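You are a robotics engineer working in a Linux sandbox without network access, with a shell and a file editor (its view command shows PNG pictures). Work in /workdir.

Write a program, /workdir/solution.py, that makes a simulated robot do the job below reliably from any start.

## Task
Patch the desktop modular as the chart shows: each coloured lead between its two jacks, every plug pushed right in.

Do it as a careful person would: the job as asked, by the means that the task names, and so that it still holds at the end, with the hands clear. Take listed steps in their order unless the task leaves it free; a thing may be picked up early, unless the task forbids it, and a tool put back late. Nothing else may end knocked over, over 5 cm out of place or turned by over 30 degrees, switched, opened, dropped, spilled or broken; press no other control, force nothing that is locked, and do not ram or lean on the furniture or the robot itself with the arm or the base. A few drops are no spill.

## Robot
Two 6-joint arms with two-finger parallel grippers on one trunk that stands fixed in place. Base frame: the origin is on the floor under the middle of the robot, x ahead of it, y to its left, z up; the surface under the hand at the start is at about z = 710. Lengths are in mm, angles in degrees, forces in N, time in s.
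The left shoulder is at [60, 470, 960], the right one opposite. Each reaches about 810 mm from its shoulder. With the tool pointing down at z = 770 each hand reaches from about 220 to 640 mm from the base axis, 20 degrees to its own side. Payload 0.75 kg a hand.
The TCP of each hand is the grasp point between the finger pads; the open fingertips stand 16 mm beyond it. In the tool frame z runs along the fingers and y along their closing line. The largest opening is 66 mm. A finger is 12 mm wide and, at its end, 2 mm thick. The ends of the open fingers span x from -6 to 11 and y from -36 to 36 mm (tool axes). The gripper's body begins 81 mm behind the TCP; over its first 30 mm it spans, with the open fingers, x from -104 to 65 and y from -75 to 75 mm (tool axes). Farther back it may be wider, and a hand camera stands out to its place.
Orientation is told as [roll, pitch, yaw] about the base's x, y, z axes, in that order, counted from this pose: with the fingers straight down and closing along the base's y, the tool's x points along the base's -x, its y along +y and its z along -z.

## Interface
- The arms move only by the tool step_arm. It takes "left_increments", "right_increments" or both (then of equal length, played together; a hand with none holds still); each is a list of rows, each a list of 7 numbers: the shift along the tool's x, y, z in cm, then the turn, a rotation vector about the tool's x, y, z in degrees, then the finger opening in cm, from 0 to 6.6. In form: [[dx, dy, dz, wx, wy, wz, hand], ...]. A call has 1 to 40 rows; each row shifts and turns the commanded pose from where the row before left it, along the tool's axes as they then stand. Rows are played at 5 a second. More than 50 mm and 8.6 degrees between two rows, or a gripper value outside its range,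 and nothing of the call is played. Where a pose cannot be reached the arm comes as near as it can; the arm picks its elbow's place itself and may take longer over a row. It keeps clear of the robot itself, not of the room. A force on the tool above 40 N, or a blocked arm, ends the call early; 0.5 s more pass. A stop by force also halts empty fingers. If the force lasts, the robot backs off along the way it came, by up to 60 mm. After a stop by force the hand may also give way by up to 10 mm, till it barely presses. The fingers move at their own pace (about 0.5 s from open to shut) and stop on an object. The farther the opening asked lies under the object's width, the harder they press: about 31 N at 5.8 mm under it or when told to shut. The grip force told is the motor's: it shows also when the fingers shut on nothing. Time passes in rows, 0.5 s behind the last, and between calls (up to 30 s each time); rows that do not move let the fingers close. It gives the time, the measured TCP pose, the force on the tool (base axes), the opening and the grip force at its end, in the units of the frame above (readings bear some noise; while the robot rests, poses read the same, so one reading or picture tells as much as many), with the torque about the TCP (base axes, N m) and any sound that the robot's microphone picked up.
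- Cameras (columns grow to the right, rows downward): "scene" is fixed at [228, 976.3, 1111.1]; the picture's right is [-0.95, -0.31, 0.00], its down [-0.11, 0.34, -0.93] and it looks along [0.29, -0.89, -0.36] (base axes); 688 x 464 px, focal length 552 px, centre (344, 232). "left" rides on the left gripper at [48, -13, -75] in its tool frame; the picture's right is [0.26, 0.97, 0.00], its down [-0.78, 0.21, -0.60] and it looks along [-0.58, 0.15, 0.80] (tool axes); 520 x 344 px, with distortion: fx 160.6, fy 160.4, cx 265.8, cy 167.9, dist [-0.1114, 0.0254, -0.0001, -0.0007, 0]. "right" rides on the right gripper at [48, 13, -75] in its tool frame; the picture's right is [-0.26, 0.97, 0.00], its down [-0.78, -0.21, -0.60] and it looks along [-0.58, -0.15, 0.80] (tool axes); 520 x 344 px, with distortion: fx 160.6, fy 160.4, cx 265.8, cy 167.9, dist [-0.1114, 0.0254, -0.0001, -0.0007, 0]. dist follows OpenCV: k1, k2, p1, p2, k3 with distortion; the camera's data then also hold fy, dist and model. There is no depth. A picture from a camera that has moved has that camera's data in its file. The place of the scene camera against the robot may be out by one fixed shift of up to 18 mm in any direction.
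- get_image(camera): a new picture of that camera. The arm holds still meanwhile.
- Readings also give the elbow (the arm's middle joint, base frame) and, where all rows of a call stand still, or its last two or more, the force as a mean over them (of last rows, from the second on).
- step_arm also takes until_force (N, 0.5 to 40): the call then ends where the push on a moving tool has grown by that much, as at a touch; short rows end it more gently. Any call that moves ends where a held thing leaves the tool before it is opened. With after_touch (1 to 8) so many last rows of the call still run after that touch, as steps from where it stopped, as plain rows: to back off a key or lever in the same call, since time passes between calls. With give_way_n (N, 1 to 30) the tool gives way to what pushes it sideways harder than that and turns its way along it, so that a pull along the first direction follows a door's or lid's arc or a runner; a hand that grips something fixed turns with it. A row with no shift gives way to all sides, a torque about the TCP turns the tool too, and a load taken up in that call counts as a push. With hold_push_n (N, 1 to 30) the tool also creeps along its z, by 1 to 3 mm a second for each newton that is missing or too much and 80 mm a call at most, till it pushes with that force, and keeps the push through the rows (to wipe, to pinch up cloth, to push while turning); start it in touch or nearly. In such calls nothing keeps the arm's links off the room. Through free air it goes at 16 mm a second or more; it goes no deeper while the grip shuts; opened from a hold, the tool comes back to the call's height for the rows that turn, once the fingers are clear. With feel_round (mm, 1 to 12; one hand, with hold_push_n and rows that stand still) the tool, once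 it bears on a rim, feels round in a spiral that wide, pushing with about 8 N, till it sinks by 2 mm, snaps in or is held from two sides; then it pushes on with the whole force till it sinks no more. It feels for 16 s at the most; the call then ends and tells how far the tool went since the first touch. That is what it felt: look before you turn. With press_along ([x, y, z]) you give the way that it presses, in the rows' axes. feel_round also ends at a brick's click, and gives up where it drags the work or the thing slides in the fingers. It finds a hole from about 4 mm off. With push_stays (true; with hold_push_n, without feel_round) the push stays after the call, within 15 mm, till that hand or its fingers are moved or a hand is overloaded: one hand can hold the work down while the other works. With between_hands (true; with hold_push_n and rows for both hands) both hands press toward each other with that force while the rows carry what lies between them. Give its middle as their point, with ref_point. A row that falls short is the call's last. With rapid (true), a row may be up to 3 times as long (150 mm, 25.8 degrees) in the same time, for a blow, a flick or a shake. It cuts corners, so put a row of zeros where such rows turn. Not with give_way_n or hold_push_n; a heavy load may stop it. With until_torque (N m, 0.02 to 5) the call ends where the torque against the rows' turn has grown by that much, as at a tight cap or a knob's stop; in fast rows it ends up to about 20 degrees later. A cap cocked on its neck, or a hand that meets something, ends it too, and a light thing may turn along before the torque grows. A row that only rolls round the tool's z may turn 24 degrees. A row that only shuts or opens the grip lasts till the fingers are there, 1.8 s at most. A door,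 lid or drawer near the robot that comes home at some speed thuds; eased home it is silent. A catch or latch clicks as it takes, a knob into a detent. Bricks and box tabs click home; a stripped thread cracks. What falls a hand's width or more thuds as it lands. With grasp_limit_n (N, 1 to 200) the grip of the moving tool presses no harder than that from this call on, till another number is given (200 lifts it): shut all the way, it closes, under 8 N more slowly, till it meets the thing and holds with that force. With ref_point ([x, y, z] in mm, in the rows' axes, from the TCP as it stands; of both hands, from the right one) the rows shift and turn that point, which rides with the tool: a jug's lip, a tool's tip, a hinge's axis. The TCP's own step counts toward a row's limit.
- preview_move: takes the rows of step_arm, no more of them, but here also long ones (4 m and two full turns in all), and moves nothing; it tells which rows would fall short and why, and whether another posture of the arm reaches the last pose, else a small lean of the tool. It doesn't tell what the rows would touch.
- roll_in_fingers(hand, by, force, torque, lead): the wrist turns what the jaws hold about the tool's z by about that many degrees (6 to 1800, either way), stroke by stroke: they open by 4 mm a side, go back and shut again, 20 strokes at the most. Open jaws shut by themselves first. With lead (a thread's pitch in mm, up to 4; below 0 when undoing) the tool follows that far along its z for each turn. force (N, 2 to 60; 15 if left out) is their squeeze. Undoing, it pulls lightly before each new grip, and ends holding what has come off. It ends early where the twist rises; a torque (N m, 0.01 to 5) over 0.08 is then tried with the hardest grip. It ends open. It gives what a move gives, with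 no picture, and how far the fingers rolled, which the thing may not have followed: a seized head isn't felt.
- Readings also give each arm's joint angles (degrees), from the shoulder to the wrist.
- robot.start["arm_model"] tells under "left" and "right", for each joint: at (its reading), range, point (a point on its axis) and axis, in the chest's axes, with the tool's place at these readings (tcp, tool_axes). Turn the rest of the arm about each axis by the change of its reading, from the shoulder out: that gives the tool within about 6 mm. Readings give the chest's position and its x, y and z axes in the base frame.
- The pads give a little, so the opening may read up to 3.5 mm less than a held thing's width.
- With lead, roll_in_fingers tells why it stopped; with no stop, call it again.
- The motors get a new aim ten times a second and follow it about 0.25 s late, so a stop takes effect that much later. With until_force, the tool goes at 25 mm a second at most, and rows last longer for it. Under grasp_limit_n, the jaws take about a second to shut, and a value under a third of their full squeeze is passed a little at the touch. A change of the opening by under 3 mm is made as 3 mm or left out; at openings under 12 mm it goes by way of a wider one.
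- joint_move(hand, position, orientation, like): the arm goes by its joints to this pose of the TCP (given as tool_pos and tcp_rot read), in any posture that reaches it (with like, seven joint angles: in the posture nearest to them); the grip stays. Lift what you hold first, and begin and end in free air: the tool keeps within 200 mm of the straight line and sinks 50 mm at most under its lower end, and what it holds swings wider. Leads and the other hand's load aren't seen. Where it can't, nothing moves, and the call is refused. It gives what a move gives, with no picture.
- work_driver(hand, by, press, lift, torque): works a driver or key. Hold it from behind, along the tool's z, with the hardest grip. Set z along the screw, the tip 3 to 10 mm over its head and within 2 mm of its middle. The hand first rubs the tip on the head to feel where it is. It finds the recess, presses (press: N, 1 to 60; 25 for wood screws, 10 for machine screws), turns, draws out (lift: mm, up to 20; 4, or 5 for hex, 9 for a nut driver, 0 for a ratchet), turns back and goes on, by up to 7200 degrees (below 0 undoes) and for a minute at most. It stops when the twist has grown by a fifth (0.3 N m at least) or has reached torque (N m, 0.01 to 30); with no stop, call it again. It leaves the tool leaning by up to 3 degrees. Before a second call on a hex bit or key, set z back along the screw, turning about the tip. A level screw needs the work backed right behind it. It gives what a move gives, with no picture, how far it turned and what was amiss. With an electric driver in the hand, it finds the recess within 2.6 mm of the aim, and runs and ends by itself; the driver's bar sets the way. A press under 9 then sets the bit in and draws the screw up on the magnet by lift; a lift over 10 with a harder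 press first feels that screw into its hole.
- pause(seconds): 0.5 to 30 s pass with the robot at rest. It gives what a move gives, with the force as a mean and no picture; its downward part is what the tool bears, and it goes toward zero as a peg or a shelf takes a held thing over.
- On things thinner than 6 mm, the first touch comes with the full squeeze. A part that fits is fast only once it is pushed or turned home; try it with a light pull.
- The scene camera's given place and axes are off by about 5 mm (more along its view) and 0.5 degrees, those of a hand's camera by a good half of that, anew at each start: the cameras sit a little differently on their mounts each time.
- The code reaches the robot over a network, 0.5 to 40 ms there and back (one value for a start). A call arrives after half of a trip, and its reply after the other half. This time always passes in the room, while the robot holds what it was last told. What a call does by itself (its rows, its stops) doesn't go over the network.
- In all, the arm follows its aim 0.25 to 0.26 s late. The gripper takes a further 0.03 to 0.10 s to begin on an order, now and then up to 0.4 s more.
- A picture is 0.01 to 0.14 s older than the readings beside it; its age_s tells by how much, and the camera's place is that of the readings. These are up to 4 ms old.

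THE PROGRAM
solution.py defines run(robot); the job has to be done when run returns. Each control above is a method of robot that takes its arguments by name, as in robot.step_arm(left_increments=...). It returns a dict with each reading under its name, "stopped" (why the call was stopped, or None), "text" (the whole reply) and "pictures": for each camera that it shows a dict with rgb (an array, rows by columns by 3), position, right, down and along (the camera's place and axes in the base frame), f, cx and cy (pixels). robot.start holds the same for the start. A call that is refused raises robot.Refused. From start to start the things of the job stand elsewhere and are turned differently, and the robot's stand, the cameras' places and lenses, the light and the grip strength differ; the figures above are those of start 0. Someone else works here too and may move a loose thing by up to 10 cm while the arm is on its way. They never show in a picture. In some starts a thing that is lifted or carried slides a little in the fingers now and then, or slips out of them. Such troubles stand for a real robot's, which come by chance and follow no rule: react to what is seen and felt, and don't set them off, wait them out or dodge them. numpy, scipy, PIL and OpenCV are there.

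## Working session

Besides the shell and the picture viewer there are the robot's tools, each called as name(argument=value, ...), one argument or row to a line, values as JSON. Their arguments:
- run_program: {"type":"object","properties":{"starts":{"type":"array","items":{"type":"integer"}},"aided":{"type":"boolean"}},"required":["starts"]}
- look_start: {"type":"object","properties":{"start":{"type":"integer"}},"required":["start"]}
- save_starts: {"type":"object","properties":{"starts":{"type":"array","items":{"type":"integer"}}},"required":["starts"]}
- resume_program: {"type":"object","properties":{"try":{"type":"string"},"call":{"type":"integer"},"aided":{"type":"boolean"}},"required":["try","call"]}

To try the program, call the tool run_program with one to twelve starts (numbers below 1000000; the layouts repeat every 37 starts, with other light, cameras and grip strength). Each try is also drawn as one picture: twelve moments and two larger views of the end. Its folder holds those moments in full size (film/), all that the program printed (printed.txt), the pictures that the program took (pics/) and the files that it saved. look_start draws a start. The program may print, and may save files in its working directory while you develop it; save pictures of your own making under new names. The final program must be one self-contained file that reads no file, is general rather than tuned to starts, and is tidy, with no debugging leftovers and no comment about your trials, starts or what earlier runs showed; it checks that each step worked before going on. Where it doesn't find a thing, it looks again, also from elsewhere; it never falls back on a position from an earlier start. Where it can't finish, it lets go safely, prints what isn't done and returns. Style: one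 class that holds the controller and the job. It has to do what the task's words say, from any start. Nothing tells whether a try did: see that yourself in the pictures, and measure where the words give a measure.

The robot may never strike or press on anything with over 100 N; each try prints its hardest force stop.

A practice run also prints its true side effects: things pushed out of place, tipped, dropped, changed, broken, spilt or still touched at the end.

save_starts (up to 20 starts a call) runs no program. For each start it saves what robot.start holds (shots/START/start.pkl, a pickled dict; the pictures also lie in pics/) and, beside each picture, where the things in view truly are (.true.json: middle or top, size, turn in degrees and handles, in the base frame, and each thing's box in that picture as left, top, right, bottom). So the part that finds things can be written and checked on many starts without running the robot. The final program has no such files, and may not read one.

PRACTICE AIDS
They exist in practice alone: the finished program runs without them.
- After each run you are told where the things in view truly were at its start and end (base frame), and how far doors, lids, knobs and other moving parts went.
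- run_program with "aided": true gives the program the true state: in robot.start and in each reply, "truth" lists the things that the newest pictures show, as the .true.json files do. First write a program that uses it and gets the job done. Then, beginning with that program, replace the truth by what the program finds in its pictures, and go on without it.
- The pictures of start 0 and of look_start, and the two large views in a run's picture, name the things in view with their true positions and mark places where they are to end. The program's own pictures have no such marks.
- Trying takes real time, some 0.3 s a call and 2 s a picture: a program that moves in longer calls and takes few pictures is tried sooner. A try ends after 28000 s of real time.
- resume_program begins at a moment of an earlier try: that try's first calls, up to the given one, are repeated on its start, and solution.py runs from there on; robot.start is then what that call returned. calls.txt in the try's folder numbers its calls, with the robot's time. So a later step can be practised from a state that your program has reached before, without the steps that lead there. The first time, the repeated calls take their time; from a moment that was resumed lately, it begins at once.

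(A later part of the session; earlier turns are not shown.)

```bash
cd /workdir && cat src/10_head.py src/20_vision.py
```

```text
"""Patch a desktop modular as its chart shows, with two arms and their hand cameras.

Lengths are in mm, angles in degrees, forces in N, all in the robot's base frame.
A pose is a pair (position, matrix whose columns are the axes).
A jack is a pair (column from the left, row from the back).
"""
import collections
import functools
import itertools
import warnings
from types import SimpleNamespace

import cv2
import numpy as np
from scipy import ndimage
from scipy.optimize import least_squares
from scipy.spatial.transform import Rotation

HANDS = ("left", "right")
SIDE = {"left": 1, "right": -1}
OTHER = {"left": "right", "right": "left"}
UP = np.array([0.0, 0.0, 1.0])

# The arms. The left one is the mirror image of the right one.
SHOULDER = np.array([60.0, -470.0, 960.0])
UPPER_ARM = np.array([59.55, 0.0, 300.0])
FOREARM, HAND_LENGTH = 300.0, 199.7
JOINT_RANGE = np.array([[-175, 175], [-104, 70], [2, 178], [-175, 175], [-105, 126], [-175, 175]], float)
MIRROR = np.diag([1.0, -1.0, 1.0])
FLANGE = np.array([[0.0, 0.0, 1.0], [0.0, 1.0, 0.0], [-1.0, 0.0, 0.0]])
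TOOL_DOWN = np.diag([-1.0, 1.0, -1.0])
WIDE_OPEN = 66.0
# How far a motor's aim has to lead its joint to bear the weight, and how much more to overcome friction.
WEIGHT_LAG = np.array([0.0, -1.15, -0.4, 0.0, 0.0, 0.0])
FRICTION_LAG = np.array([0.15, 0.88, 0.38, 0.24, 0.26, 0.15])
# The motors act like springs, in N m for each degree that a joint lags.
STIFFNESS = np.array([1.0, 4.8, 4.2, 1.3, 1.9, 1.0])
# Likely size of an arm's errors: six joint offsets, then the shift and the turn of its camera.
ERROR_SIZE = np.array([1.2, 1.0, 1.0, 2.5, 2.0, 2.5, 3, 3, 4, 0.3, 0.3, 0.3])

# The modular, in its own frame: the origin lies on the panel amid the jacks.
JACKS = [(column, row) for column in range(6) for row in range(3)]
JACK_PLACES = np.array([[(1 - row) * 42.0, (2.5 - column) * 62.0, 0.0] for column, row in JACKS])
KNOB_PLACES = np.array([[90.0, (2.5 - column) * 62.0, 0.0] for column in range(6)])
BEFORE_JACKS = KNOB_PLACES * [0, 1, 1] - [84, 0, 0]
CASE_LOW, CASE_HIGH = np.array([-72.0, -202.0, -60.0]), np.array([127.0, 202.0, 3.0])
PANEL_LOW, PANEL_HIGH = np.array([-70.0, -187.0]), np.array([124.0, 187.0])
CASE_HEIGHT = 34.0
DESK_Z = 710.0
STAND_LOW, STAND_HIGH = np.array([-400.0, -750.0, 0.0]), np.array([200.0, 750.0, 835.0])
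DESK_LOW, DESK_HIGH = np.array([270.0, -700.0]), np.array([810.0, 700.0])


def turn(vector):
    """Matrix of a rotation vector."""
    return cv2.Rodrigues(np.radians(np.asarray(vector, float)))[0]


def turn_vector(matrix):
    return Rotation.from_matrix(matrix).as_rotvec(degrees=True)


def about_x(angle):
    return turn([angle, 0, 0])


def about_y(angle):
    return turn([0, angle, 0])


def about_z(angle):
    return turn([0, 0, angle])


def unit(vector):
    vector = np.asarray(vector, float)
    return vector / np.maximum(np.linalg.norm(vector, axis=-1, keepdims=True), 1e-9)


def length(vector):
    return np.linalg.norm(vector, axis=-1)


def heading(vector):
    return np.degrees(np.arctan2(vector[1], vector[0]))


def wrap(angle):
    return (angle + 180) % 360 - 180


def swing(start, end):
    """The smallest rotation that takes one direction to another."""
    axis = np.cross(unit(start), unit(end))
    return turn(unit(axis) * np.degrees(np.arctan2(length(axis), unit(start) @ unit(end))))


def arm_frames(hand, joints):
    """Elbow, wrist, TCP and tool axes at six joint angles."""
    axes = about_z(joints[0]) @ about_y(joints[1])
    elbow = SHOULDER + axes @ UPPER_ARM
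    axes = axes @ about_y(joints[2] - 90)
    wrist = elbow + FOREARM * axes[:, 0]
    axes = axes @ about_x(joints[3]) @ about_y(joints[4]) @ about_x(joints[5]) @ FLANGE
    tcp = wrist + HAND_LENGTH * axes[:, 2]
    if hand == "left":
        return MIRROR @ elbow, MIRROR @ wrist, MIRROR @ tcp, MIRROR @ axes @ MIRROR
    return elbow, wrist, tcp, axes


def forward(hand, joints):
    return arm_frames(hand, joints)[2:]


def inverse(hand, position, axes, spare_reach=6.0, spare_angle=5.0):
    """The postures that reach a pose, with something to spare."""
    if hand == "left":
        position, axes = MIRROR @ position, MIRROR @ axes @ MIRROR
    wrist = position - HAND_LENGTH * axes[:, 2] - SHOULDER
    span, upper = length(wrist), length(UPPER_ARM)
    if not 120 < span < upper + FOREARM - spare_reach:
        return []
    rise = np.degrees(np.arcsin(wrist[2] / span))
    at_shoulder = np.degrees(np.arccos((upper ** 2 + span ** 2 - FOREARM ** 2) / (2 * upper * span)))
    at_wrist = np.degrees(np.arccos((FOREARM ** 2 + span ** 2 - upper ** 2) / (2 * FOREARM * span)))
    waist = heading(wrist)
    shoulder = 90 - rise - at_shoulder - np.degrees(np.arctan2(UPPER_ARM[0], UPPER_ARM[2]))
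    elbow = 90 - rise + at_wrist - shoulder
    rest = (about_z(waist) @ about_y(shoulder + elbow - 90)).T @ axes @ FLANGE.T
    bend = np.degrees(np.arccos(np.clip(rest[0, 0], -1, 1)))
    first = np.degrees(np.arctan2(rest[1, 0], -rest[2, 0]))
    last = np.degrees(np.arctan2(rest[0, 1], rest[0, 2]))
    postures = [np.array([waist, shoulder, elbow, first, bend, last]),
                np.array([waist, shoulder, elbow, wrap(first + 180), -bend, wrap(last + 180)])]
    return [q for q in postures
            if np.all(q > JOINT_RANGE[:, 0] + spare_angle) and np.all(q < JOINT_RANGE[:, 1] - spare_angle)]


def posed(hand, joints, position, axes):
    """The posture with a pose, next to a posture that nearly has it."""
    joints = np.array(joints, float)

    def offset(pose, origin):
        return np.concatenate([pose[0] - origin[0], 170 * cv2.Rodrigues(pose[1] @ origin[1].T)[0][:, 0]])

    for _ in range(3):
        now = forward(hand, joints)
        slopes = 10 * np.column_stack([offset(forward(hand, joints + change), now) for change in 0.1 * np.eye(6)])
        joints += np.linalg.solve(slopes.T @ slopes + 0.05 * np.eye(6), slopes.T @ offset((position, axes), now))
    return joints


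def tool_point(hand, joints, point):
    tcp, axes = forward(hand, joints)
    return tcp + axes @ point


def lead_per_newton(hand, joints, point):
    """How far each motor's aim has to lead for a point of the tool to push with 1 N along each base axis."""
    slopes = [tool_point(hand, joints + change, point) - tool_point(hand, joints - change, point) for change in np.eye(6) / 2]
    return np.degrees(slopes) / 1000 / STIFFNESS[:, None]


def placed(hand, joints, position, point=(0, 0, 0), tolerance=1.0):
    """The posture with the same wrist angles that brings a point of the tool nearest to a position."""
    joints = np.array(joints, float)
    for _ in range(8):
        now = tool_point(hand, joints, point)
        if length(position - now) < tolerance:
            break
        slopes = np.column_stack([tool_point(hand, joints + change, point) - now for change in np.eye(6)[:3]])
        joints[:3] += np.clip(np.linalg.solve(slopes.T @ slopes + 0.1 * np.eye(3), slopes.T @ (position - now)), -15, 15)
        joints[:3] = np.clip(joints[:3], [-170, -95, 22], [170, 65, 170])
    return joints


def rows_needed(start, end, stride, twist):
    """How many rows of a length and an angle lie between two poses."""
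    return max(length(end[0] - start[0]) / stride, length(turn_vector(start[1].T @ end[1])) / twist)


def finger_section(opening, z):
    """Corners of the cut through one finger at a depth z along the tool."""
    back = np.clip((16 - z) / 64, 0, 1)
    xs = (-6 - 16 * back, 7 + 21 * back)
    ys = (opening / 2, opening / 2 + 2.5 + 22 * back)
    return np.array([[x, y, z] for x in xs for y in ys])


def block(xs, ys, zs):
    return np.array(list(itertools.product(xs, ys, zs)), float)


@functools.lru_cache
def finger_points(opening):
    corners = np.concatenate([finger_section(opening, z) for z in range(16, -70, -7)])
    one = np.concatenate([corners, corners * [0, 1, 1]])
    return np.concatenate([one, one @ MIRROR])


BODY_POINTS = np.concatenate([
    block((-28, 0, 27), np.arange(-50, 51, 10), (-68, -79, -90)),
    block((-17, 0, 17), (-75, -63, 63, 75), (-68, -79, -90)),
    block((-100, -88, -74, -60), (-21, -7, 7, 21), (-96,)),
    block((-104, -82, -60), (-21, -7, 7, 21), (-108, -120, -132)),
    block((45, 55, 65), (-24, -12, 0, 12, 24), (-74, -85, -95)),
    block((-35, 0, 35), (-35, 0, 35), (-115, -140, -170, -200, -225))])


def box_distance(points, low, high):
    """Signed distance of points from a box."""
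    out = np.maximum(low - points, points - high)
    return length(np.maximum(out, 0)) + np.minimum(out.max(-1), 0)


def post_distance(points, feet, radius, height):
    """Signed distance of points from the nearest of some upright posts."""
    offset = points[:, None] - feet
    out = np.stack([length(offset[..., :2]) - radius, offset[..., 2] - height], -1)
    return (length(np.maximum(out, 0)) + np.minimum(out.max(-1), 0)).min(1)


def camera_place(hand):
    return np.array([48.0, -13.0 * SIDE[hand], -74.5])


def project(view, points):
    """Pixels of points; those outside the camera's field land far off the picture."""
    local = (np.asarray(points, float) - view.position) @ view.axes
    depth = np.maximum(local[..., 2], 1e-3)
    x, y = np.clip(local[..., 0] / depth, -4, 4), np.clip(local[..., 1] / depth, -4, 4)
    r2 = x * x + y * y
    k1, k2, p1, p2, k3 = view.distortion
    radial = 1 + r2 * (k1 + r2 * (k2 + r2 * k3))
    u = x * radial + 2 * p1 * x * y + p2 * (r2 + 2 * x * x)
    v = y * radial + 2 * p2 * x * y + p1 * (r2 + 2 * y * y)
    return np.stack([u, v], -1) * view.focal + view.centre


def rays(view, pixels):
    matrix = np.array([[view.focal[0], 0, view.centre[0]], [0, view.focal[1], view.centre[1]], [0, 0, 1]])
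    flat = cv2.undistortPointsIter(np.asarray(pixels, float).reshape(-1, 1, 2), matrix, view.distortion,
                                   None, None, (3, 40, 1e-6)).reshape(-1, 2)
    return unit(np.column_stack([flat, np.ones(len(flat))]) @ view.axes.T)


def pick_up(image, pixels):
    """Values of an image at a list or table of pixels; zero off the picture."""
    table = pixels.astype(np.float32).reshape(-1, pixels.shape[-2], 2)
    values = cv2.remap(image, table, None, cv2.INTER_LINEAR)
    return values.reshape(pixels.shape[:-1] + image.shape[2:])


def level_grid(low, high, z, pitch=1.0):
    x, y = np.meshgrid(np.arange(low[0], high[0], pitch), np.arange(low[1], high[1], pitch), indexing="ij")
    return np.stack([x, y, np.full_like(x, z)], -1)


def shifted(image, down, right):
    return cv2.warpAffine(image, np.float32([[1, 0, -right], [0, 1, -down]]), image.shape[1::-1],
                          borderMode=cv2.BORDER_REPLICATE)


def find_rings(view, low, high, z):
    """Places of the bright jack rings that a picture shows in a level rectangle."""
    grid = level_grid(low, high, z)
    pixels = project(view, grid)
    bright = cv2.GaussianBlur(np.log(pick_up(view.rgb, pixels).mean(-1) + 25), (0, 0), 0.8)
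    contrast = np.sort([shifted(bright, 5.5 * c, 5.5 * s) - shifted(bright, 10.5 * c, 10.5 * s)
                        for c, s in ((np.cos(a), np.sin(a)) for a in np.arange(12) * np.pi / 6)], axis=0)
    mean = contrast.mean(0)
    free = ndimage.minimum_filter(pick_up(view.free, pixels), 21, mode="constant") > 0.99
    peaks = free & (mean == ndimage.maximum_filter(mean, 9)) & (contrast[:4].mean(0) > 0.22)
    places = []
    for i, j in zip(*np.nonzero(peaks)):
        offset = [0.5 * (a - c) / min(a - 2 * b + c, -1e-6) for a, b, c in (mean[i - 1:i + 2, j], mean[i, j - 1:j + 2])]
        places.append(grid[i, j] + [*offset, 0])
    return np.array(places).reshape(-1, 3)


def match_grid(expected, bare, seen, reach):
    """Pair expected points with seen ones, allowing for a shift within reach and a little skew.

    Nothing should be seen at the bare points. Gives the indices into both lists and the shift of the middle.
    """
    points = np.concatenate([expected, bare])
    wanted = np.arange(len(points)) < len(expected)
    basis = np.column_stack([(points - expected.mean(0)) / 100, np.ones(len(points))])
    offsets = seen[None] - points[:, None]
    best, result = 0, ([], [], np.zeros(2))
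    for anchor, index in zip(*np.nonzero(length(offsets[wanted]) <= reach)):
        field = np.tile(offsets[anchor, index], (len(points), 1))
        for radius, limit in ((80, 13), (140, 11), (400, 9), (400, 5)) if reach > 10 else ((400, 3),):
            misses = length(offsets - field[:, None])
            near = wanted & (misses.min(1) < limit) & (length(points - points[anchor]) < radius)
            normal = basis[near].T @ basis[near] + np.diag([0.05, 0.05, 1e-6])
            warp = np.linalg.solve(normal, basis[near].T @ offsets[near, misses.argmin(1)[near]])
            field = basis @ warp
        left = length(offsets - field[:, None]).min(1)
        score = (np.sum(1 - np.minimum(left[near] / 5, 1) ** 2) - np.sum(left[~wanted] < 10)
                 - length(warp[2]) / reach - np.sum(warp[:2] ** 2) / 400)
        if score > best:
            best, result = score, (np.nonzero(near)[0], misses.argmin(1)[near], warp[2])
    return result

# The chart leans back on its stand and draws the panel at full size. In its own frame
# x runs up the sheet from the desk, y to the left and z out of the sheet.
CHART_LEAN = 30.0
CHART_DOTS = np.concatenate([JACK_PLACES, KNOB_PLACES * [0.955, 1, 1]]) * 0.99 + [140, 0, 0]
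CHART_LOW, CHART_HIGH = np.array([0.0, -211.0, -200.0]), np.array([304.0, 211.0, 0.0])

# Colours as (log red - log green, log blue - log green) against white.
COLOURS = {"yellow": (0.12, -0.64), "orange": (0.49, -0.45), "red": (0.66, -0.12),
           "purple": (0.27, 0.46), "blue": (-0.24, 0.36), "green": (-0.36, -0.35)}
WOOD = np.array([0.26, -0.38])

# A plug, along its axis from its middle toward its tip.
PLUG_BACK, BARREL_BACK, BARREL_MIDDLE, PLUG_TIP = -41.0, -29.0, -13.5, 40.0
BARREL_RADIUS = 7.0
GRIP_AT = -19.0
PLUG_OPENING = 26.0
PLUG_POINTS = np.arange(-40, 41, 10.0)
# How deep the tip is in a jack when the plug just stands in it, and when it is home.
STANDING, HOME = 12.0, 30.0
# How far apart two jacks may be for one lead, and how far from a jack a lead's loose end can stay.
LEAD_SPAN, LEAD_DRAG = 275.0, 310.0


def tint(rgb):
    logs = np.log(rgb + 10)
    return np.stack([logs[..., 0] - logs[..., 1], logs[..., 2] - logs[..., 1]], -1)


def colour_map(tints, colour, wood=None):
    """From 0 to 1, how much tints are a lead's colour rather than another's, grey or wood."""
    wanted = np.array(COLOURS[colour])
    rivals = [np.array(value) for name, value in COLOURS.items() if name != colour] + [np.zeros(2)]
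    ramps = [1.2 * ((tints - rival) @ (wanted - rival)) / np.sum((wanted - rival) ** 2) for rival in rivals]
    for rival in () if wood is None else (wood, 1.4 * wood):
        gap = max(length(wanted - rival), 0.15)
        ramps.append(((tints - rival) @ unit(wanted - rival) - 0.015) / (gap * np.clip(2 * gap, 0.55, 0.85)))
    return np.clip(np.min(ramps, axis=0), 0, 1).astype(np.float32)


def plug_template():
    """Sample points on and beside a plug, as (along, across, toward the camera), and their groups."""
    def on(along, radius, across):
        return [(s, x * radius, radius * np.sqrt(1 - x * x)) for s in along for x in across]

    def beside(along, across):
        return [(s, x * side, 0) for s in along for x in across for side in (-1, 1)]

    barrel, shaft = np.linspace(-27.5, 0.5, 8), np.linspace(15, 38, 6)
    groups = {"barrel": on(barrel, 7, (-0.8, -0.4, 0, 0.4, 0.8)), "by barrel": beside(barrel, (8.5, 11)),
              "relief": on((-39, -36, -33, -31), 4, (-0.5, 0, 0.5)), "by relief": beside((-39, -36), (6.5, 9)),
              "cable": on((-44, -48, -52), 2.5, (-0.4, 0.4)), "by cable": beside((-46, -51), (5.5,)),
              "collar": on((4, 7, 10), 5, (-0.6, 0, 0.6)),
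              "shaft": on(shaft, 3.2, (-0.5, 0, 0.5)), "by shaft": beside(shaft, (5.5, 7.5)) + on((43, 46), 2, (-0.5, 0.5))}
    members = np.repeat(np.eye(len(groups)), [len(group) for group in groups.values()], axis=0)
    return list(groups), np.concatenate(list(groups.values())), members / members.sum(0)


PARTS, TEMPLATE, PART_MEANS = plug_template()


def plug_outline():
    """Pairs of points just inside and just outside a plug's edges, with the weights of their paint and their metal."""
    pairs = []
    for along, radius, weights in ((np.linspace(-9, 0, 5), 7.0, (0.2, 0)), ((4.5, 7, 9.5), 5.7, (0, 0.1)),
                                   (np.linspace(18, 36, 7), 2.9, (0, 0.2))):
        pairs += [((s, side * (radius - 0.9), 0), (s, side * (radius + 0.9), 0), np.array(weights) / 2 / len(along))
                  for s in along for side in (-1, 1)]
    for x in np.linspace(-0.6, 0.6, 5):
        rim = 7 * x, 7 * np.sqrt(1 - x * x)
        pairs += [((0.9, *rim), (2.7, *rim), (0.25 / 5, 0)), ((38.6 - x * x, 2.2 * x, 2.4), (41.0 - x * x, 2.2 * x, 2.4), (0, 0.25 / 5))]
    return [np.array(column, float) for column in zip(*pairs)]


INSIDE, OUTSIDE, EDGE_WEIGHTS = plug_outline()
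PAINTED = np.array([(s, x, np.sqrt(49 - x * x)) for s in np.linspace(-27, 0.5, 12) for x in (-3.5, 0, 3.5)])
UNPAINTED = np.array([(s, x, 6) for s in (4, 6, 8) for x in (-3, 0, 3)] + [(s, 0, 1) for s in (-38, -40)]
                     + [(s, x, 0) for s in (-9, -4) for x in (-8.5, 8.5)], float)
METAL = np.array([(s, x, 2.5) for s in np.linspace(6, 38, 17) for x in (-1, 1)])
BEYOND = np.array([(s, x, 2.5) for s in np.linspace(41.5, 50, 5) for x in (-1, 1)])


def on_plugs(view, centres, axes, points):
    """Pixels of points given as (along, across, toward the camera), for many plug poses."""
    across = unit(np.cross(axes, centres - view.position))
    return project(view, centres[:, None] + points @ np.stack([axes, across, np.cross(axes, across)], 1))


def near_plug_evidence(view, centres, axes):
    """For a plug close to the camera and above wood: how well its paint, its metal and its outline are seen."""
    painted, unpainted, metal, beyond = (pick_up(view.cues, on_plugs(view, centres, axes, points)).mean(1)
                                         for points in (PAINTED, UNPAINTED, METAL, BEYOND))
    inside, outside = (pick_up(view.contrasts, on_plugs(view, centres, axes, points)) for points in (INSIDE, OUTSIDE))
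    return (painted[:, 1] - unpainted[:, 1], metal[:, 2] - 0.5 * beyond[:, 2],
            np.sum(np.tanh(1.5 * (inside - outside)) * EDGE_WEIGHTS, axis=(1, 2)))


def sample_plug(view, centres, axes):
    """For many plug poses: by part, how much of it is in sight and the mean of each of the picture's cues."""
    values = pick_up(view.cues, on_plugs(view, centres, axes, TEMPLATE))
    sight = values[..., 0] @ PART_MEANS
    means = [(values[..., k] * values[..., 0]) @ PART_MEANS / (sight + 1e-3) for k in range(1, values.shape[-1])]
    return [dict(zip(PARTS, table.T)) for table in [sight] + means]


def loose_plug_evidence(view, centres, axes):
    """How well a picture shows a painted barrel, a dark relief and a bare shaft, and how much of them it sees."""
    sight, paint, grey, light = sample_plug(view, centres, axes)

    def seen(*parts):
        return np.minimum(2.5 * np.min([sight[part] for part in parts], axis=0), 1)

    barrel = paint["barrel"] - 0.8 * paint["by barrel"] - 0.4 * paint["collar"] - 0.3 * paint["shaft"]
    darker = 0.6 * light["barrel"] + 0.4 * np.minimum(light["by relief"], light["barrel"] + 0.4) - light["relief"]
    relief = np.tanh(darker / 0.6) + 0.6 * paint["cable"] - 0.9 * paint["by cable"] - 0.3 * paint["relief"]
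    metal = (0.35 * grey["collar"] + 0.65 * grey["shaft"] - grey["by shaft"]
             + 0.5 * grey["by shaft"] * np.tanh((light["shaft"] - light["by shaft"]) / 0.4))
    return (barrel * seen("barrel", "by barrel"), relief * seen("barrel", "relief", "by relief"),
            metal * seen("collar", "shaft", "by shaft"), seen("barrel", "by barrel"))


def loose_plug_score(views, centres, axes):
    barrel, relief, metal, seen = np.sum([loose_plug_evidence(view, centres, axes) for view in views], axis=0)
    return (barrel + 0.4 * relief + 0.5 * metal) / np.maximum(seen, 0.5 * len(views) + 0.5)


def climb(score, start, spread, rounds=7, tries=160):
    """Maximise a score of many parameter sets by sampling ever closer around the best."""
    draws = np.random.default_rng(0).standard_normal((rounds, tries, len(start)))
    draws[:, 0] = 0
    best, spread = np.array(start, float), np.array(spread, float)
    for draw in draws:
        values = best + draw * spread
        scores = score(values)
        leaders = values[np.argsort(-scores)[:tries // 10]]
        best, spread = leaders[:4].mean(0), 0.35 * spread + 0.65 * leaders.std(0)
    return best, float(score(best[None])[0])


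def direction(yaw, pitch):
    yaw, pitch = np.radians(yaw), np.radians(pitch)
    return np.stack([np.cos(yaw) * np.cos(pitch), np.sin(yaw) * np.cos(pitch), np.sin(pitch) + 0 * yaw], -1)


def hold_axes(axis, outward, tilt):
    """Tool axes for holding a plug from the outward side, with the hand leaning toward its cable by a tilt."""
    sin, cos = np.sin(np.radians(tilt)), np.cos(np.radians(tilt))
    x, z = cos * axis + sin * outward, sin * axis - cos * outward
    return np.column_stack([x, np.cross(z, x), z])


def hold_at(centre, axis):
    """How a plug with about this centre and axis in the tool's frame lies between the fingers."""
    tilt = np.degrees(np.arctan2(axis[2], axis[0]))
    centre, axis = centre * [1, 0, 1], direction(0.0, tilt)
    return SimpleNamespace(pad=centre + GRIP_AT * axis, axis=axis, centre=centre, values=np.array([tilt, 0.0, 0, 0, 0]))


def make_hold(tilt, standing):
    """How a plug is to lie in the tool's frame when it is taken off the desk, or out of a jack."""
    reach = 8.0 if standing else 16 - (6.5 - 6 * np.sin(np.radians(abs(tilt)))) / np.cos(np.radians(tilt))
    axis = direction(0.0, tilt)
    return hold_at(reach * UP - GRIP_AT * axis, axis)


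def is_firm(hold):
    """Whether a measured hold is good enough to put the plug in a jack with."""
    return 8 < hold.values[0] < 64 and -11 < hold.values[1] < 7 and hold.edges > 0.5
```

```bash
cd /workdir && cat src/30_class.py
```

```text
class GiveUp(Exception):
    """A step could not be done."""


class Patcher:
    """Controller of both arms, and the job."""

    def __init__(self, robot):
        self.robot = robot
        self.sounds = []
        self.take(robot.start)
        self.command = {}
        self.lags = {hand: np.array([WEIGHT_LAG - FRICTION_LAG, WEIGHT_LAG + FRICTION_LAG]) for hand in HANDS}
        self.grip = {hand: WIDE_OPEN for hand in HANDS}
        self.errors = {hand: np.zeros(12) for hand in HANDS}
        self.panel = np.array([410.0, 0.0, DESK_Z + CASE_HEIGHT, 0.0])
        self.ring_views = []
        self.chart = None
        self.white = {}
        self.held = {hand: None for hand in HANDS}
        self.parked = set()
        self.wiring = {}
        self.in_work = None
        self.standing = {}
        self.depths = {}
        self.missed = collections.Counter()
        self.seated = set()
        self.last_seen = {}
        self.setbacks = collections.Counter()

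    # ---- Where the arms are

    def read_pose(self, hand):
        axes = Rotation.from_euler("xyz", self.reading[hand + "_tcp_rot"], degrees=True).as_matrix() @ TOOL_DOWN
        return np.array(self.reading[hand + "_tool_pos"], float), axes

    def take(self, reply):
        """Keep a reply. The joint angles are refined by the pose, which is read more finely."""
        self.reading = reply
        self.read_joints = {hand: posed(hand, np.delete(reply[hand + "_joint angles"], 2), *self.read_pose(hand))
                            for hand in HANDS}
        if reply.get("heard"):
            self.sounds.append(str(reply["heard"]))

    def joints(self, hand):
        return self.read_joints[hand] + self.errors[hand][:6]

    @staticmethod
    def corrected(hand, joints, offsets, position, axes):
        """A pose on the hand as read, moved to where the joint offsets put it."""
        read_tcp, read_axes = forward(hand, joints)
        true_tcp, true_axes = forward(hand, joints + offsets)
        change = true_axes @ read_axes.T
        return true_tcp + change @ (position - read_tcp), change @ axes

    def pose(self, hand):
        return forward(hand, self.joints(hand))

    def point_of(self, hand, point):
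        return tool_point(hand, self.joints(hand), point)

    def force(self, hand):
        return np.array(self.reading[hand + "_ft_force"], float)

    def opening(self, hand):
        return self.reading[hand + "_opening"]

    # ---- What stands in their way

    def to_panel(self, points):
        return (points - self.panel[:3]) @ about_z(self.panel[3])

    def from_panel(self, points):
        return points @ about_z(self.panel[3]).T + self.panel[:3]

    def jack_place(self, jack):
        return self.from_panel(JACK_PLACES[JACKS.index(jack)])

    def desk_z(self):
        return self.panel[2] - CASE_HEIGHT

    def chart_frame(self, x, y, yaw):
        return np.array([x, y, self.desk_z()]), about_z(yaw) @ about_y(CHART_LEAN - 90)

    def chart_distance(self, points):
        origin, axes = self.chart_frame(*(self.chart or (max(self.panel[0] + 140, 580), self.panel[1], 0)))
        spare = np.array([0, 0 if self.chart else 60, 0])
        return box_distance((points - origin) @ axes, CHART_LOW - spare, CHART_HIGH + spare)

    def room_distance(self, points, but=None):
        """Distance of each point from the furniture, the modular, the chart and the plugs in all jacks but one."""
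        local = self.to_panel(points)
        distances = [points[:, 2] - self.desk_z(), box_distance(points, STAND_LOW, STAND_HIGH), self.chart_distance(points),
                     box_distance(local, CASE_LOW, CASE_HIGH), post_distance(local, KNOB_PLACES, 13, 20),
                     self.plug_distance(points, but)]
        return np.min(distances, axis=0)

    def plug_distance(self, points, but=None, radius=BARREL_RADIUS, rise=0.0):
        """Distance of each point from the plugs in the jacks, or from a wider space for their cables."""
        jacks = [jack for jack in self.standing if jack != but]
        if not jacks:
            return np.full(len(points), 1000.0)
        heights = [PLUG_TIP - PLUG_BACK - self.depth_in(jack) + rise for jack in jacks]
        return post_distance(self.to_panel(points), JACK_PLACES[[JACKS.index(jack) for jack in jacks]], radius, heights)

    def depth_in(self, jack):
        return HOME if jack in self.seated else self.depths[jack]

    def clearance(self, hand, joints):
        """How far a hand and what it holds are from everything else."""
        tcp, axes = forward(hand, joints)
        hold = self.held[hand]
        load = [hold.centre + PLUG_POINTS[:, None] * hold.axis] if hold else []
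        points = np.concatenate([finger_points(self.grip[hand]), BODY_POINTS] + load)
        return self.room_distance(points @ axes.T + tcp).min()

    # ---- Moving

    def play(self, hand, poses, rest=0):
        """Move the commanded pose through some poses, a row for each; tell whether it went all the way."""
        self.parked.discard(hand)
        rows, (position, axes) = [], self.command[hand]
        for end in poses + poses[-1:] * rest:
            count = int(rows_needed((position, axes), end, 48, 8.2)) + 1
            twist = turn_vector(axes.T @ end[1]) / count
            for _ in range(count):
                rows.append(np.array([*(axes.T @ (end[0] - position) / count / 10), *twist, self.grip[hand] / 10]).tolist())
                axes = axes @ turn(twist)
            position, axes = end
        for first in range(0, len(rows), 40):
            self.take(self.robot.step_arm(**{hand + "_increments": rows[first:first + 40]}))
            if self.reading["stopped"] or "out of reach" in self.reading["text"]:
                self.renew_command(hand)
                return False
        self.command[hand] = poses[-1]
        return True

    def renew_command(self, hand):
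        """Make an arm hold where it is, so that its commanded pose is known."""
        if not self.swing_to(hand, self.joints(hand)):
            self.command[hand] = forward(hand, self.read_joints[hand] + self.lags[hand].mean(0))

    def set_grip(self, hand, opening, rest=2):
        self.grip[hand] = opening
        return self.play(hand, [self.command[hand]], rest)

    def lag(self, hand):
        return posed(hand, self.read_joints[hand], *self.command[hand]) - self.read_joints[hand]

    def go(self, hand, way, stride=35.0, rest=0):
        """Follow some postures at an even pace, aiming each motor ahead by what its joint lags."""
        way = np.array([self.joints(hand), *way])
        poses = [forward(hand, joints) for joints in way]
        marks = np.cumsum([0] + [1e-6 + rows_needed(*pair, stride, 7) for pair in zip(poses, poses[1:])])
        stops = np.linspace(0, marks[-1], int(marks[-1]) + 2)
        way = np.column_stack([np.interp(stops, marks, angles) for angles in way.T]) - self.errors[hand][:6]
        lag, aims = self.lag(hand), []
        for joints, change in zip(way[1:], np.diff(way, axis=0)):
            lag = np.where(np.abs(change) * (len(way) - 1) < 0.06, lag, np.choose(change > 0, self.lags[hand]))
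            aims.append(forward(hand, joints + lag))
        return self.play(hand, aims, rest)

    def learn_lags(self, hand, before):
        """After a move through free air, note how far the three big joints lag when they turn down or up."""
        now, lags = self.read_joints[hand], self.lags[hand]
        lag, moved = self.lag(hand), np.abs(now - before) > 0.1
        up = np.where(moved, now > before, lag > lags.mean(0))
        miss = (lag - np.choose(up, lags)) * (moved | (lag < lags[0]) | (lag > lags[1])) * (np.arange(6) < 3)
        middle = lags.mean(0) + 0.45 * miss
        half = np.clip((lags[1] - lags[0]) / 2 + np.where(up, 0.1, -0.1) * miss, 0.7 * FRICTION_LAG, 1.3 * FRICTION_LAG)
        self.lags[hand] = np.array([middle - half, middle + half])

    def shift(self, hand, *changes, stride=15.0, rest=0):
        """Move the tool in straight lines without turning it."""
        way, (position, axes) = [self.joints(hand)], self.pose(hand)
        for change in changes:
            count = int(length(change) / 15) + 1
            for _ in range(count):
                position = position + change / count
                way.append(posed(hand, way[-1], position, axes))
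        return self.go(hand, way[1:], stride, rest)

    def relax(self, hand):
        """Stop pressing on anything."""
        return self.play(hand, [forward(hand, self.read_joints[hand] + self.lags[hand].mean(0))])

    def creep(self, hand, point, target, wrist=None, stride=8.0):
        """Move a point of the tool by the three big joints; the wrist, which moves in jerks, is left alone unless given."""
        goal = self.joints(hand)
        goal[3:] = goal[3:] if wrist is None else wrist
        return self.go(hand, [placed(hand, goal, target, point, 0.05)], stride)

    def guide(self, hand, point, target, wrist=None, tolerance=1.5):
        """Bring a point of the tool to a target in free air."""
        for attempt in range(4):
            before = self.read_joints[hand]
            if not self.creep(hand, point, target, None if attempt else wrist) or length(self.force(hand)) > 28:
                self.relax(hand)
                return False
            self.learn_lags(hand, before)
            miss = length((target - self.point_of(hand, point)) * [1, 1, 0.5])
            if miss < tolerance:
                break
        return miss < tolerance + 3

    def lower(self, hand, point, aim, depths, lag):
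        """Lower a point of the tool through some depths below an aim until it lags; gives the depth that it reached."""
        for depth in depths:
            now = self.point_of(hand, point)
            spot = aim if now[2] > aim[2] + 1 else now
            moved = self.creep(hand, point, np.array([*spot[:2], aim[2] - depth]), stride=3)
            reached = aim[2] - self.point_of(hand, point)[2]
            if not moved or depth - reached > lag:
                break
        return reached

    def pushing_aim(self, hand, point, goal, idle, down, side=(0, 0, 0)):
        """The command with which a point of the tool, at a nearby posture, pushes down (or up) and to a side with given forces.

        A deeper aim alone would push outward as well. The joints that need not move keep their idle lag.
        """
        lead = lead_per_newton(hand, goal, point)
        sense = np.clip((goal - self.joints(hand) + lead @ side) / 0.1, -1, 1)
        sense[1] = np.copysign(1, down)
        lag = idle + np.abs(sense) * (np.choose(sense > 0, self.lags[hand]) - idle)
        return forward(hand, goal - self.errors[hand][:6] + lag + lead @ (side - down * UP))

    def wrist_for(self, hand, point, target, axes):
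        """The wrist angles that the arm needs to have the tool's axes so when a point of it is at a target."""
        return posed(hand, self.joints(hand), target - axes @ point, axes)[3:]

    def swing_to(self, hand, joints):
        """Go to a nearby posture by the joints."""
        joints = joints - self.errors[hand][:6] + self.lags[hand].mean(0)
        position, axes = forward(hand, joints)
        with warnings.catch_warnings():
            warnings.simplefilter("ignore")
            angles = Rotation.from_matrix(axes @ TOOL_DOWN).as_euler("xyz", degrees=True)
        try:
            self.take(self.robot.joint_move(hand=hand, position=position.tolist(), orientation=angles.tolist(),
                                            like=np.insert(joints, 2, 0).tolist()))
        except self.robot.Refused:
            return False
        self.command[hand] = self.read_pose(hand) if self.reading["stopped"] else (position, axes)
        return not self.reading["stopped"]

    def way_over(self, hand, start, goal, level, back):
        """Postures that take the TCP up to a level, straight across as the wrist turns evenly, and down."""
        ends = [forward(hand, joints)[0] for joints in (start, goal)]
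        tops = [end + max(level - end[2], 0) * UP for end in ends]
        count = int(max(2, np.ceil(np.abs((goal - start) / [7, 7, 7, 14, 10, 18]).max())))
        return [placed(hand, start + (goal - start) * share,
                       tops[0] + (tops[1] - tops[0]) * share - [back * np.sin(np.pi * share), 0, 0])
                for share in np.linspace(0, 1, count + 1)]

    def travel(self, hand, goal, margin=45.0):
        """Go to a posture through free air, by the lowest way that keeps a margin."""
        for attempt in range(3):
            start = self.joints(hand)
            ways = [self.way_over(hand, start, goal, level, back)
                    for level, back in ((0, 0), (860, 0), (900, 0), (900, 50), (940, 0), (950, 70), (1000, 40), (1060, 80))]
            rooms = [min(margin + 20 * attempt, *(self.clearance(hand, joints) for joints in way)) for way in ways]
            if max(rooms) < 10:
                return False
            went = self.go(hand, ways[int(np.argmax(rooms))] + [goal], 25 if self.held[hand] else 35, rest=2)
            if went and (np.abs(self.joints(hand) - goal).max() < 8 or self.swing_to(hand, goal)):
                return True
        return False

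    # ---- Looking

    def place_camera(self, view, errors):
        tcp, axes = view.tool = self.corrected(view.hand, view.joints, errors[:6], *view.read_tool)
        view.position, view.axes = tcp + axes @ (view.mount[0] + errors[6:9]), axes @ view.mount[1] @ turn(errors[9:])

    def picture(self, hand):
        """A picture from a hand's camera, with its true place and the part that the fingers leave free."""
        shot = self.robot.get_image(camera=hand)["pictures"][hand]
        u, _, v = np.linalg.svd(np.array([shot["right"], shot["down"], shot["along"]], float).T)
        tcp, axes = self.read_pose(hand)
        view = SimpleNamespace(hand=hand, rgb=np.asarray(shot["rgb"], np.float32), joints=self.read_joints[hand],
                               read_tool=(tcp, axes), mount=((shot["position"] - tcp) @ axes, axes.T @ u @ v),
                               focal=np.array([shot["f"], shot.get("fy", shot["f"])]),
                               centre=np.array([shot["cx"], shot["cy"]]),
                               distortion=np.array(shot.get("dist", np.zeros(5)), float))
        self.place_camera(view, self.errors[hand])
        view.free = self.free_of_fingers(view, self.opening(hand))
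        return view

    @staticmethod
    def free_of_fingers(view, opening):
        hidden = np.zeros(view.rgb.shape[:2], np.uint8)
        tcp, axes = view.tool
        for flip in (np.eye(3), MIRROR):
            for z in range(16, -70, -4):
                corners = np.concatenate([finger_section(opening, z), finger_section(opening, z - 4)])
                if z < -42:
                    corners = np.concatenate([corners, corners + [2, 22, 0], corners + [2, 45, 0]])
                pixels = np.clip(project(view, corners @ flip @ axes.T + tcp), -2000, 2000)
                cv2.fillConvexPoly(hidden, cv2.convexHull(pixels.astype(np.int32)), 1)
        return 1 - cv2.dilate(hidden, np.ones((9, 9))).astype(np.float32)

    def look_posture(self, hand, eye, target, spins, margin=45.0):
        """A posture with the camera at the eye and the target in the free part of its picture."""
        sight = np.array([-0.12, 0.1 * SIDE[hand], 1.0])
        now = self.joints(hand)
        for spin in spins:
            axes = about_z(spin) @ TOOL_DOWN
            axes = swing(axes @ sight, target - eye) @ axes
            found = [q for q in inverse(hand, eye - axes @ camera_place(hand), axes)
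                     if self.clearance(hand, q) > margin]
            if found:
                return min(found, key=lambda q: np.abs(q - now).sum())
        return None

    def look(self, hand, eye, target, spin=0.0, margin=45.0):
        """Take a picture of a target from about that eye; None if the hand can't get there."""
        self.park(OTHER[hand])
        eye, target = np.array(eye, float), np.array(target, float)
        inward = unit((SHOULDER * [1, -SIDE[hand], 1] - eye) * [1, 1, 0])
        for back in (0, 30, 60, 100, 150):
            posture = self.look_posture(hand, eye + back * (inward + 0.3 * UP), target,
                                        [spin + more for more in (0, 20, -20, 45, -45)], margin)
            if posture is not None and self.travel(hand, posture):
                return self.picture(hand)
        return None

    def park(self, hand):
        home = np.array([330.0, 430.0 * SIDE[hand], 990.0])
        if hand not in self.parked and self.travel(hand, min(inverse(hand, home, TOOL_DOWN), key=lambda q: abs(q[3]))):
            self.parked.add(hand)

    # ---- The panel, and the arms' errors

    def match_rings(self, view, reach):
        """Match the jacks to the rings of a picture, within a reach of where they are expected."""
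        self.place_camera(view, self.errors[view.hand])
        expected = self.from_panel(JACK_PLACES)
        rings = find_rings(view, expected.min(0) - reach - 60, expected.max(0) + reach + 30, self.panel[2])
        view.jacks, view.pixels = [], np.zeros((0, 2))
        if len(rings):
            bare = self.from_panel(BEFORE_JACKS)
            jacks, matches, view.shift = match_grid(expected[:, :2], bare[:, :2], rings[:, :2], reach)
            view.jacks, view.pixels = jacks, project(view, rings[matches])
        return len(view.jacks)

    def ring_misses(self, view):
        self.place_camera(view, self.errors[view.hand])
        return project(view, self.from_panel(JACK_PLACES[view.jacks])) - view.pixels

    def adjust(self):
        """Fit the panel's place and both arms' errors to all rings seen so far."""
        def misses(values):
            self.panel, self.errors = values[:4], {"left": values[4:16], "right": values[16:]}
            priors = [self.errors[hand] / ERROR_SIZE for hand in HANDS] + [[(self.panel[2] - DESK_Z - CASE_HEIGHT) / 3]]
            return np.concatenate(priors + [self.ring_misses(view).ravel() / 0.5 for view in self.ring_views])

        start = np.concatenate([self.panel, self.errors["left"], self.errors["right"]])
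        misses(least_squares(misses, start, loss="soft_l1", max_nfev=15).x)

    def learn_from(self, view):
        """Add the rings of a picture to the fit, unless they disagree with the others."""
        before = self.panel, self.errors
        self.ring_views.append(view)
        self.adjust()
        if (self.match_rings(view, 4) >= 5 and np.all(np.abs(self.errors[view.hand]) < 5 * ERROR_SIZE)
                and all(np.median(length(self.ring_misses(seen))) < 1.0 for seen in self.ring_views)):
            return True
        self.ring_views.pop()
        self.panel, self.errors = before
        return False

    def find_panel(self, hand, offsets):
        """Look for the whole field of jacks with one hand."""
        known = bool(self.ring_views)
        middle = self.panel[:3].copy()
        for x, y in offsets:
            target = middle + [x, y * SIDE[hand], 0]
            view = self.look(hand, target + [-60, 70 * SIDE[hand], 290], target)
            if view and self.match_rings(view, 100 if known else 250) >= 16:
                if not known:
                    self.panel = self.panel + [*view.shift, 0, 0]
                if self.learn_from(view):
                    return True
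        return False

    def refind_panel(self, hand):
        """Find the modular anew, by its dark top and then by its rings, in case it has been moved."""
        for y in (60, -20, 140):
            target = self.panel[:3] + [10, y * SIDE[hand], 0]
            view = self.look(hand, target + [-50, 50 * SIDE[hand], 250], target)
            if view and self.fit_panel(view):
                return True
        return False

    def fit_panel(self, view):
        grey = (np.clip(1.5 - 2 * length(self.tints(view)) / length(WOOD), -0.5, 0.5)
                - (view.rgb.mean(-1) > np.median(view.rgb))).astype(np.float32) * view.free
        spots = level_grid((-110, -230), (165, 235), 0, 9).reshape(-1, 3)
        inside = np.clip(-box_distance(spots[:, :2], PANEL_LOW, PANEL_HIGH) / 6, -1, 1)

        def on_panels(places, points):
            cos, sin = np.cos(np.radians(places[:, 2:])), np.sin(np.radians(places[:, 2:]))
            return np.stack([places[:, :1] + points[:, 0] * cos - points[:, 1] * sin,
                             places[:, 1:2] + points[:, 0] * sin + points[:, 1] * cos, self.panel[2] + 0 * points[:, 0] * cos], -1)

        def score(places):
            return pick_up(grey + 0.5 * view.free, project(view, on_panels(places, spots))) @ inside

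        before = self.panel
        places = block(np.arange(-120, 121, 15), np.arange(-120, 121, 15), (-16, -8, 0, 8, 16)) + before[[0, 1, 3]]
        place = climb(score, places[score(places).argmax()], (8, 8, 4))[0]
        self.panel = np.insert(place, 2, before[2])
        if self.match_rings(view, 14) < 4:
            self.panel = before
            return False
        place = least_squares(lambda place: (project(view, on_panels(place[None], JACK_PLACES[view.jacks])[0]) - view.pixels).ravel(),
                              place, loss="soft_l1").x
        self.panel = np.insert(place, 2, before[2])
        if np.abs(self.panel - before).max() < 2.5 and abs(place[2] - before[3]) < 0.8:
            self.panel = before
        return True

    def calibrate(self, hand):
        """Look at the jacks from all sorts of postures to learn the errors of an arm."""
        side = np.array([1, SIDE[hand], 1])
        offsets = itertools.cycle([(x, y) for y in (0, -90, 90) for x in (20, 80, -40)])
        before = self.panel, self.errors, self.ring_views
        for _ in range(3):
            self.panel, self.errors, self.ring_views = *before[:2], list(before[2])
            if not self.find_panel(hand, itertools.islice(offsets, 9)):
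                continue
            for eye, y, spin in [((-60, 90, 250), 30, -20), ((-20, 60, 190), 40, 45), ((-150, 110, 170), 60, 0),
                                 ((-110, 230, 170), 70, -60), ((20, 200, 190), 80, -110), ((-50, 110, 180), 90, -170),
                                 ((-130, 20, 190), 20, 170), ((-70, 170, 170), 90, 100)]:
                view = self.look(hand, self.from_panel(side * eye), self.from_panel(side * [0, y, 0]), spin * SIDE[hand])
                for reach in (14, 34) if view else ():
                    if self.match_rings(view, reach) >= 6 and self.learn_from(view):
                        break
            views = [view for view in self.ring_views if view.hand == hand and self.match_rings(view, 4) >= 5]
            if len(views) >= 6:
                self.ring_views = before[2] + views
                self.adjust()
                self.white[hand] = self.panel_tint(views)
                return
        raise GiveUp(f"the {hand} arm could not be calibrated on the modular's jacks")

    def panel_tint(self, views):
        """The tint that a camera gives to the grey panel."""
        spots = self.from_panel(level_grid((-50, -170), (50, 170), 0, 4).reshape(-1, 3))
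        seen = np.concatenate([pick_up(view.rgb, project(view, spots))[pick_up(view.free, project(view, spots)) > 0.99]
                               for view in views])
        return np.median(tint(seen), axis=0)

    def tints(self, view):
        return tint(cv2.GaussianBlur(view.rgb, (0, 0), 0.6)) - self.white[view.hand]

    # ---- The chart

    def locate_chart(self, views):
        """Place of the chart, from its printed dots."""
        maps = []
        for view in views:
            dark = -np.log(view.rgb.min(-1) + 30)
            maps.append((cv2.GaussianBlur(dark, (0, 0), 1.5) - cv2.GaussianBlur(dark, (0, 0), 6)) * view.free)

        def score(places):
            yaw = np.radians(places[:, 2:])
            sheet = CHART_DOTS @ about_y(CHART_LEAN - 90).T
            dots = np.stack([places[:, :1] + sheet[:, 0] * np.cos(yaw) - sheet[:, 1] * np.sin(yaw),
                             places[:, 1:2] + sheet[:, 0] * np.sin(yaw) + sheet[:, 1] * np.cos(yaw),
                             self.desk_z() + sheet[:, 2] + 0 * yaw], -1)
            return sum(np.minimum(pick_up(dotted, project(view, dots)), 0.4).mean(1) for view, dotted in zip(views, maps))

        places = block(np.arange(120, 400, 5) + self.panel[0], np.arange(-130, 131, 5) + self.panel[1], range(-12, 13, 3))
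        return tuple(climb(score, places[score(places).argmax()], (3, 3, 1.5))[0])

    def chart_wiring(self, views, place):
        """The jacks that the chart marks with each colour."""
        origin, axes = self.chart_frame(*place)
        spots = (CHART_DOTS[:len(JACKS), None] + block((-3, 0, 3), (-3, 0, 3), (0,))) @ axes.T + origin
        seen = np.array([pick_up(view.free, project(view, spots)).min(1) > 0.99 for view in views])
        tints = np.array([pick_up(self.tints(view), project(view, spots)).mean(1) for view in views])
        tints = (tints * seen[..., None]).sum(0) / np.maximum(seen.sum(0), 1)[:, None]
        wiring = {}
        for jack, value in zip(JACKS, tints):
            if length(value) > 0.25:
                wiring.setdefault(max(COLOURS, key=lambda name: unit(COLOURS[name]) @ value), []).append(jack)
        return wiring if seen.any(0).all() and wiring and all(len(pair) == 2 for pair in wiring.values()) else None

    def read_chart(self):
        views = []
        for hand, y, z in [(hand, y, z) for y, z in ((30, 860), (-60, 890), (90, 840)) for hand in HANDS[::-1]]:
            y = self.panel[1] + y * SIDE[hand]
            view = self.look(hand, [440, y + 30 * SIDE[hand], 1010], [740, y, z])
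            views += [view] if view else []
            if len(views) >= 2:
                place = self.locate_chart(views)
                wiring = self.chart_wiring(views, place)
                if wiring:
                    self.chart = place
                    return wiring
        raise GiveUp("the chart could not be read")
```

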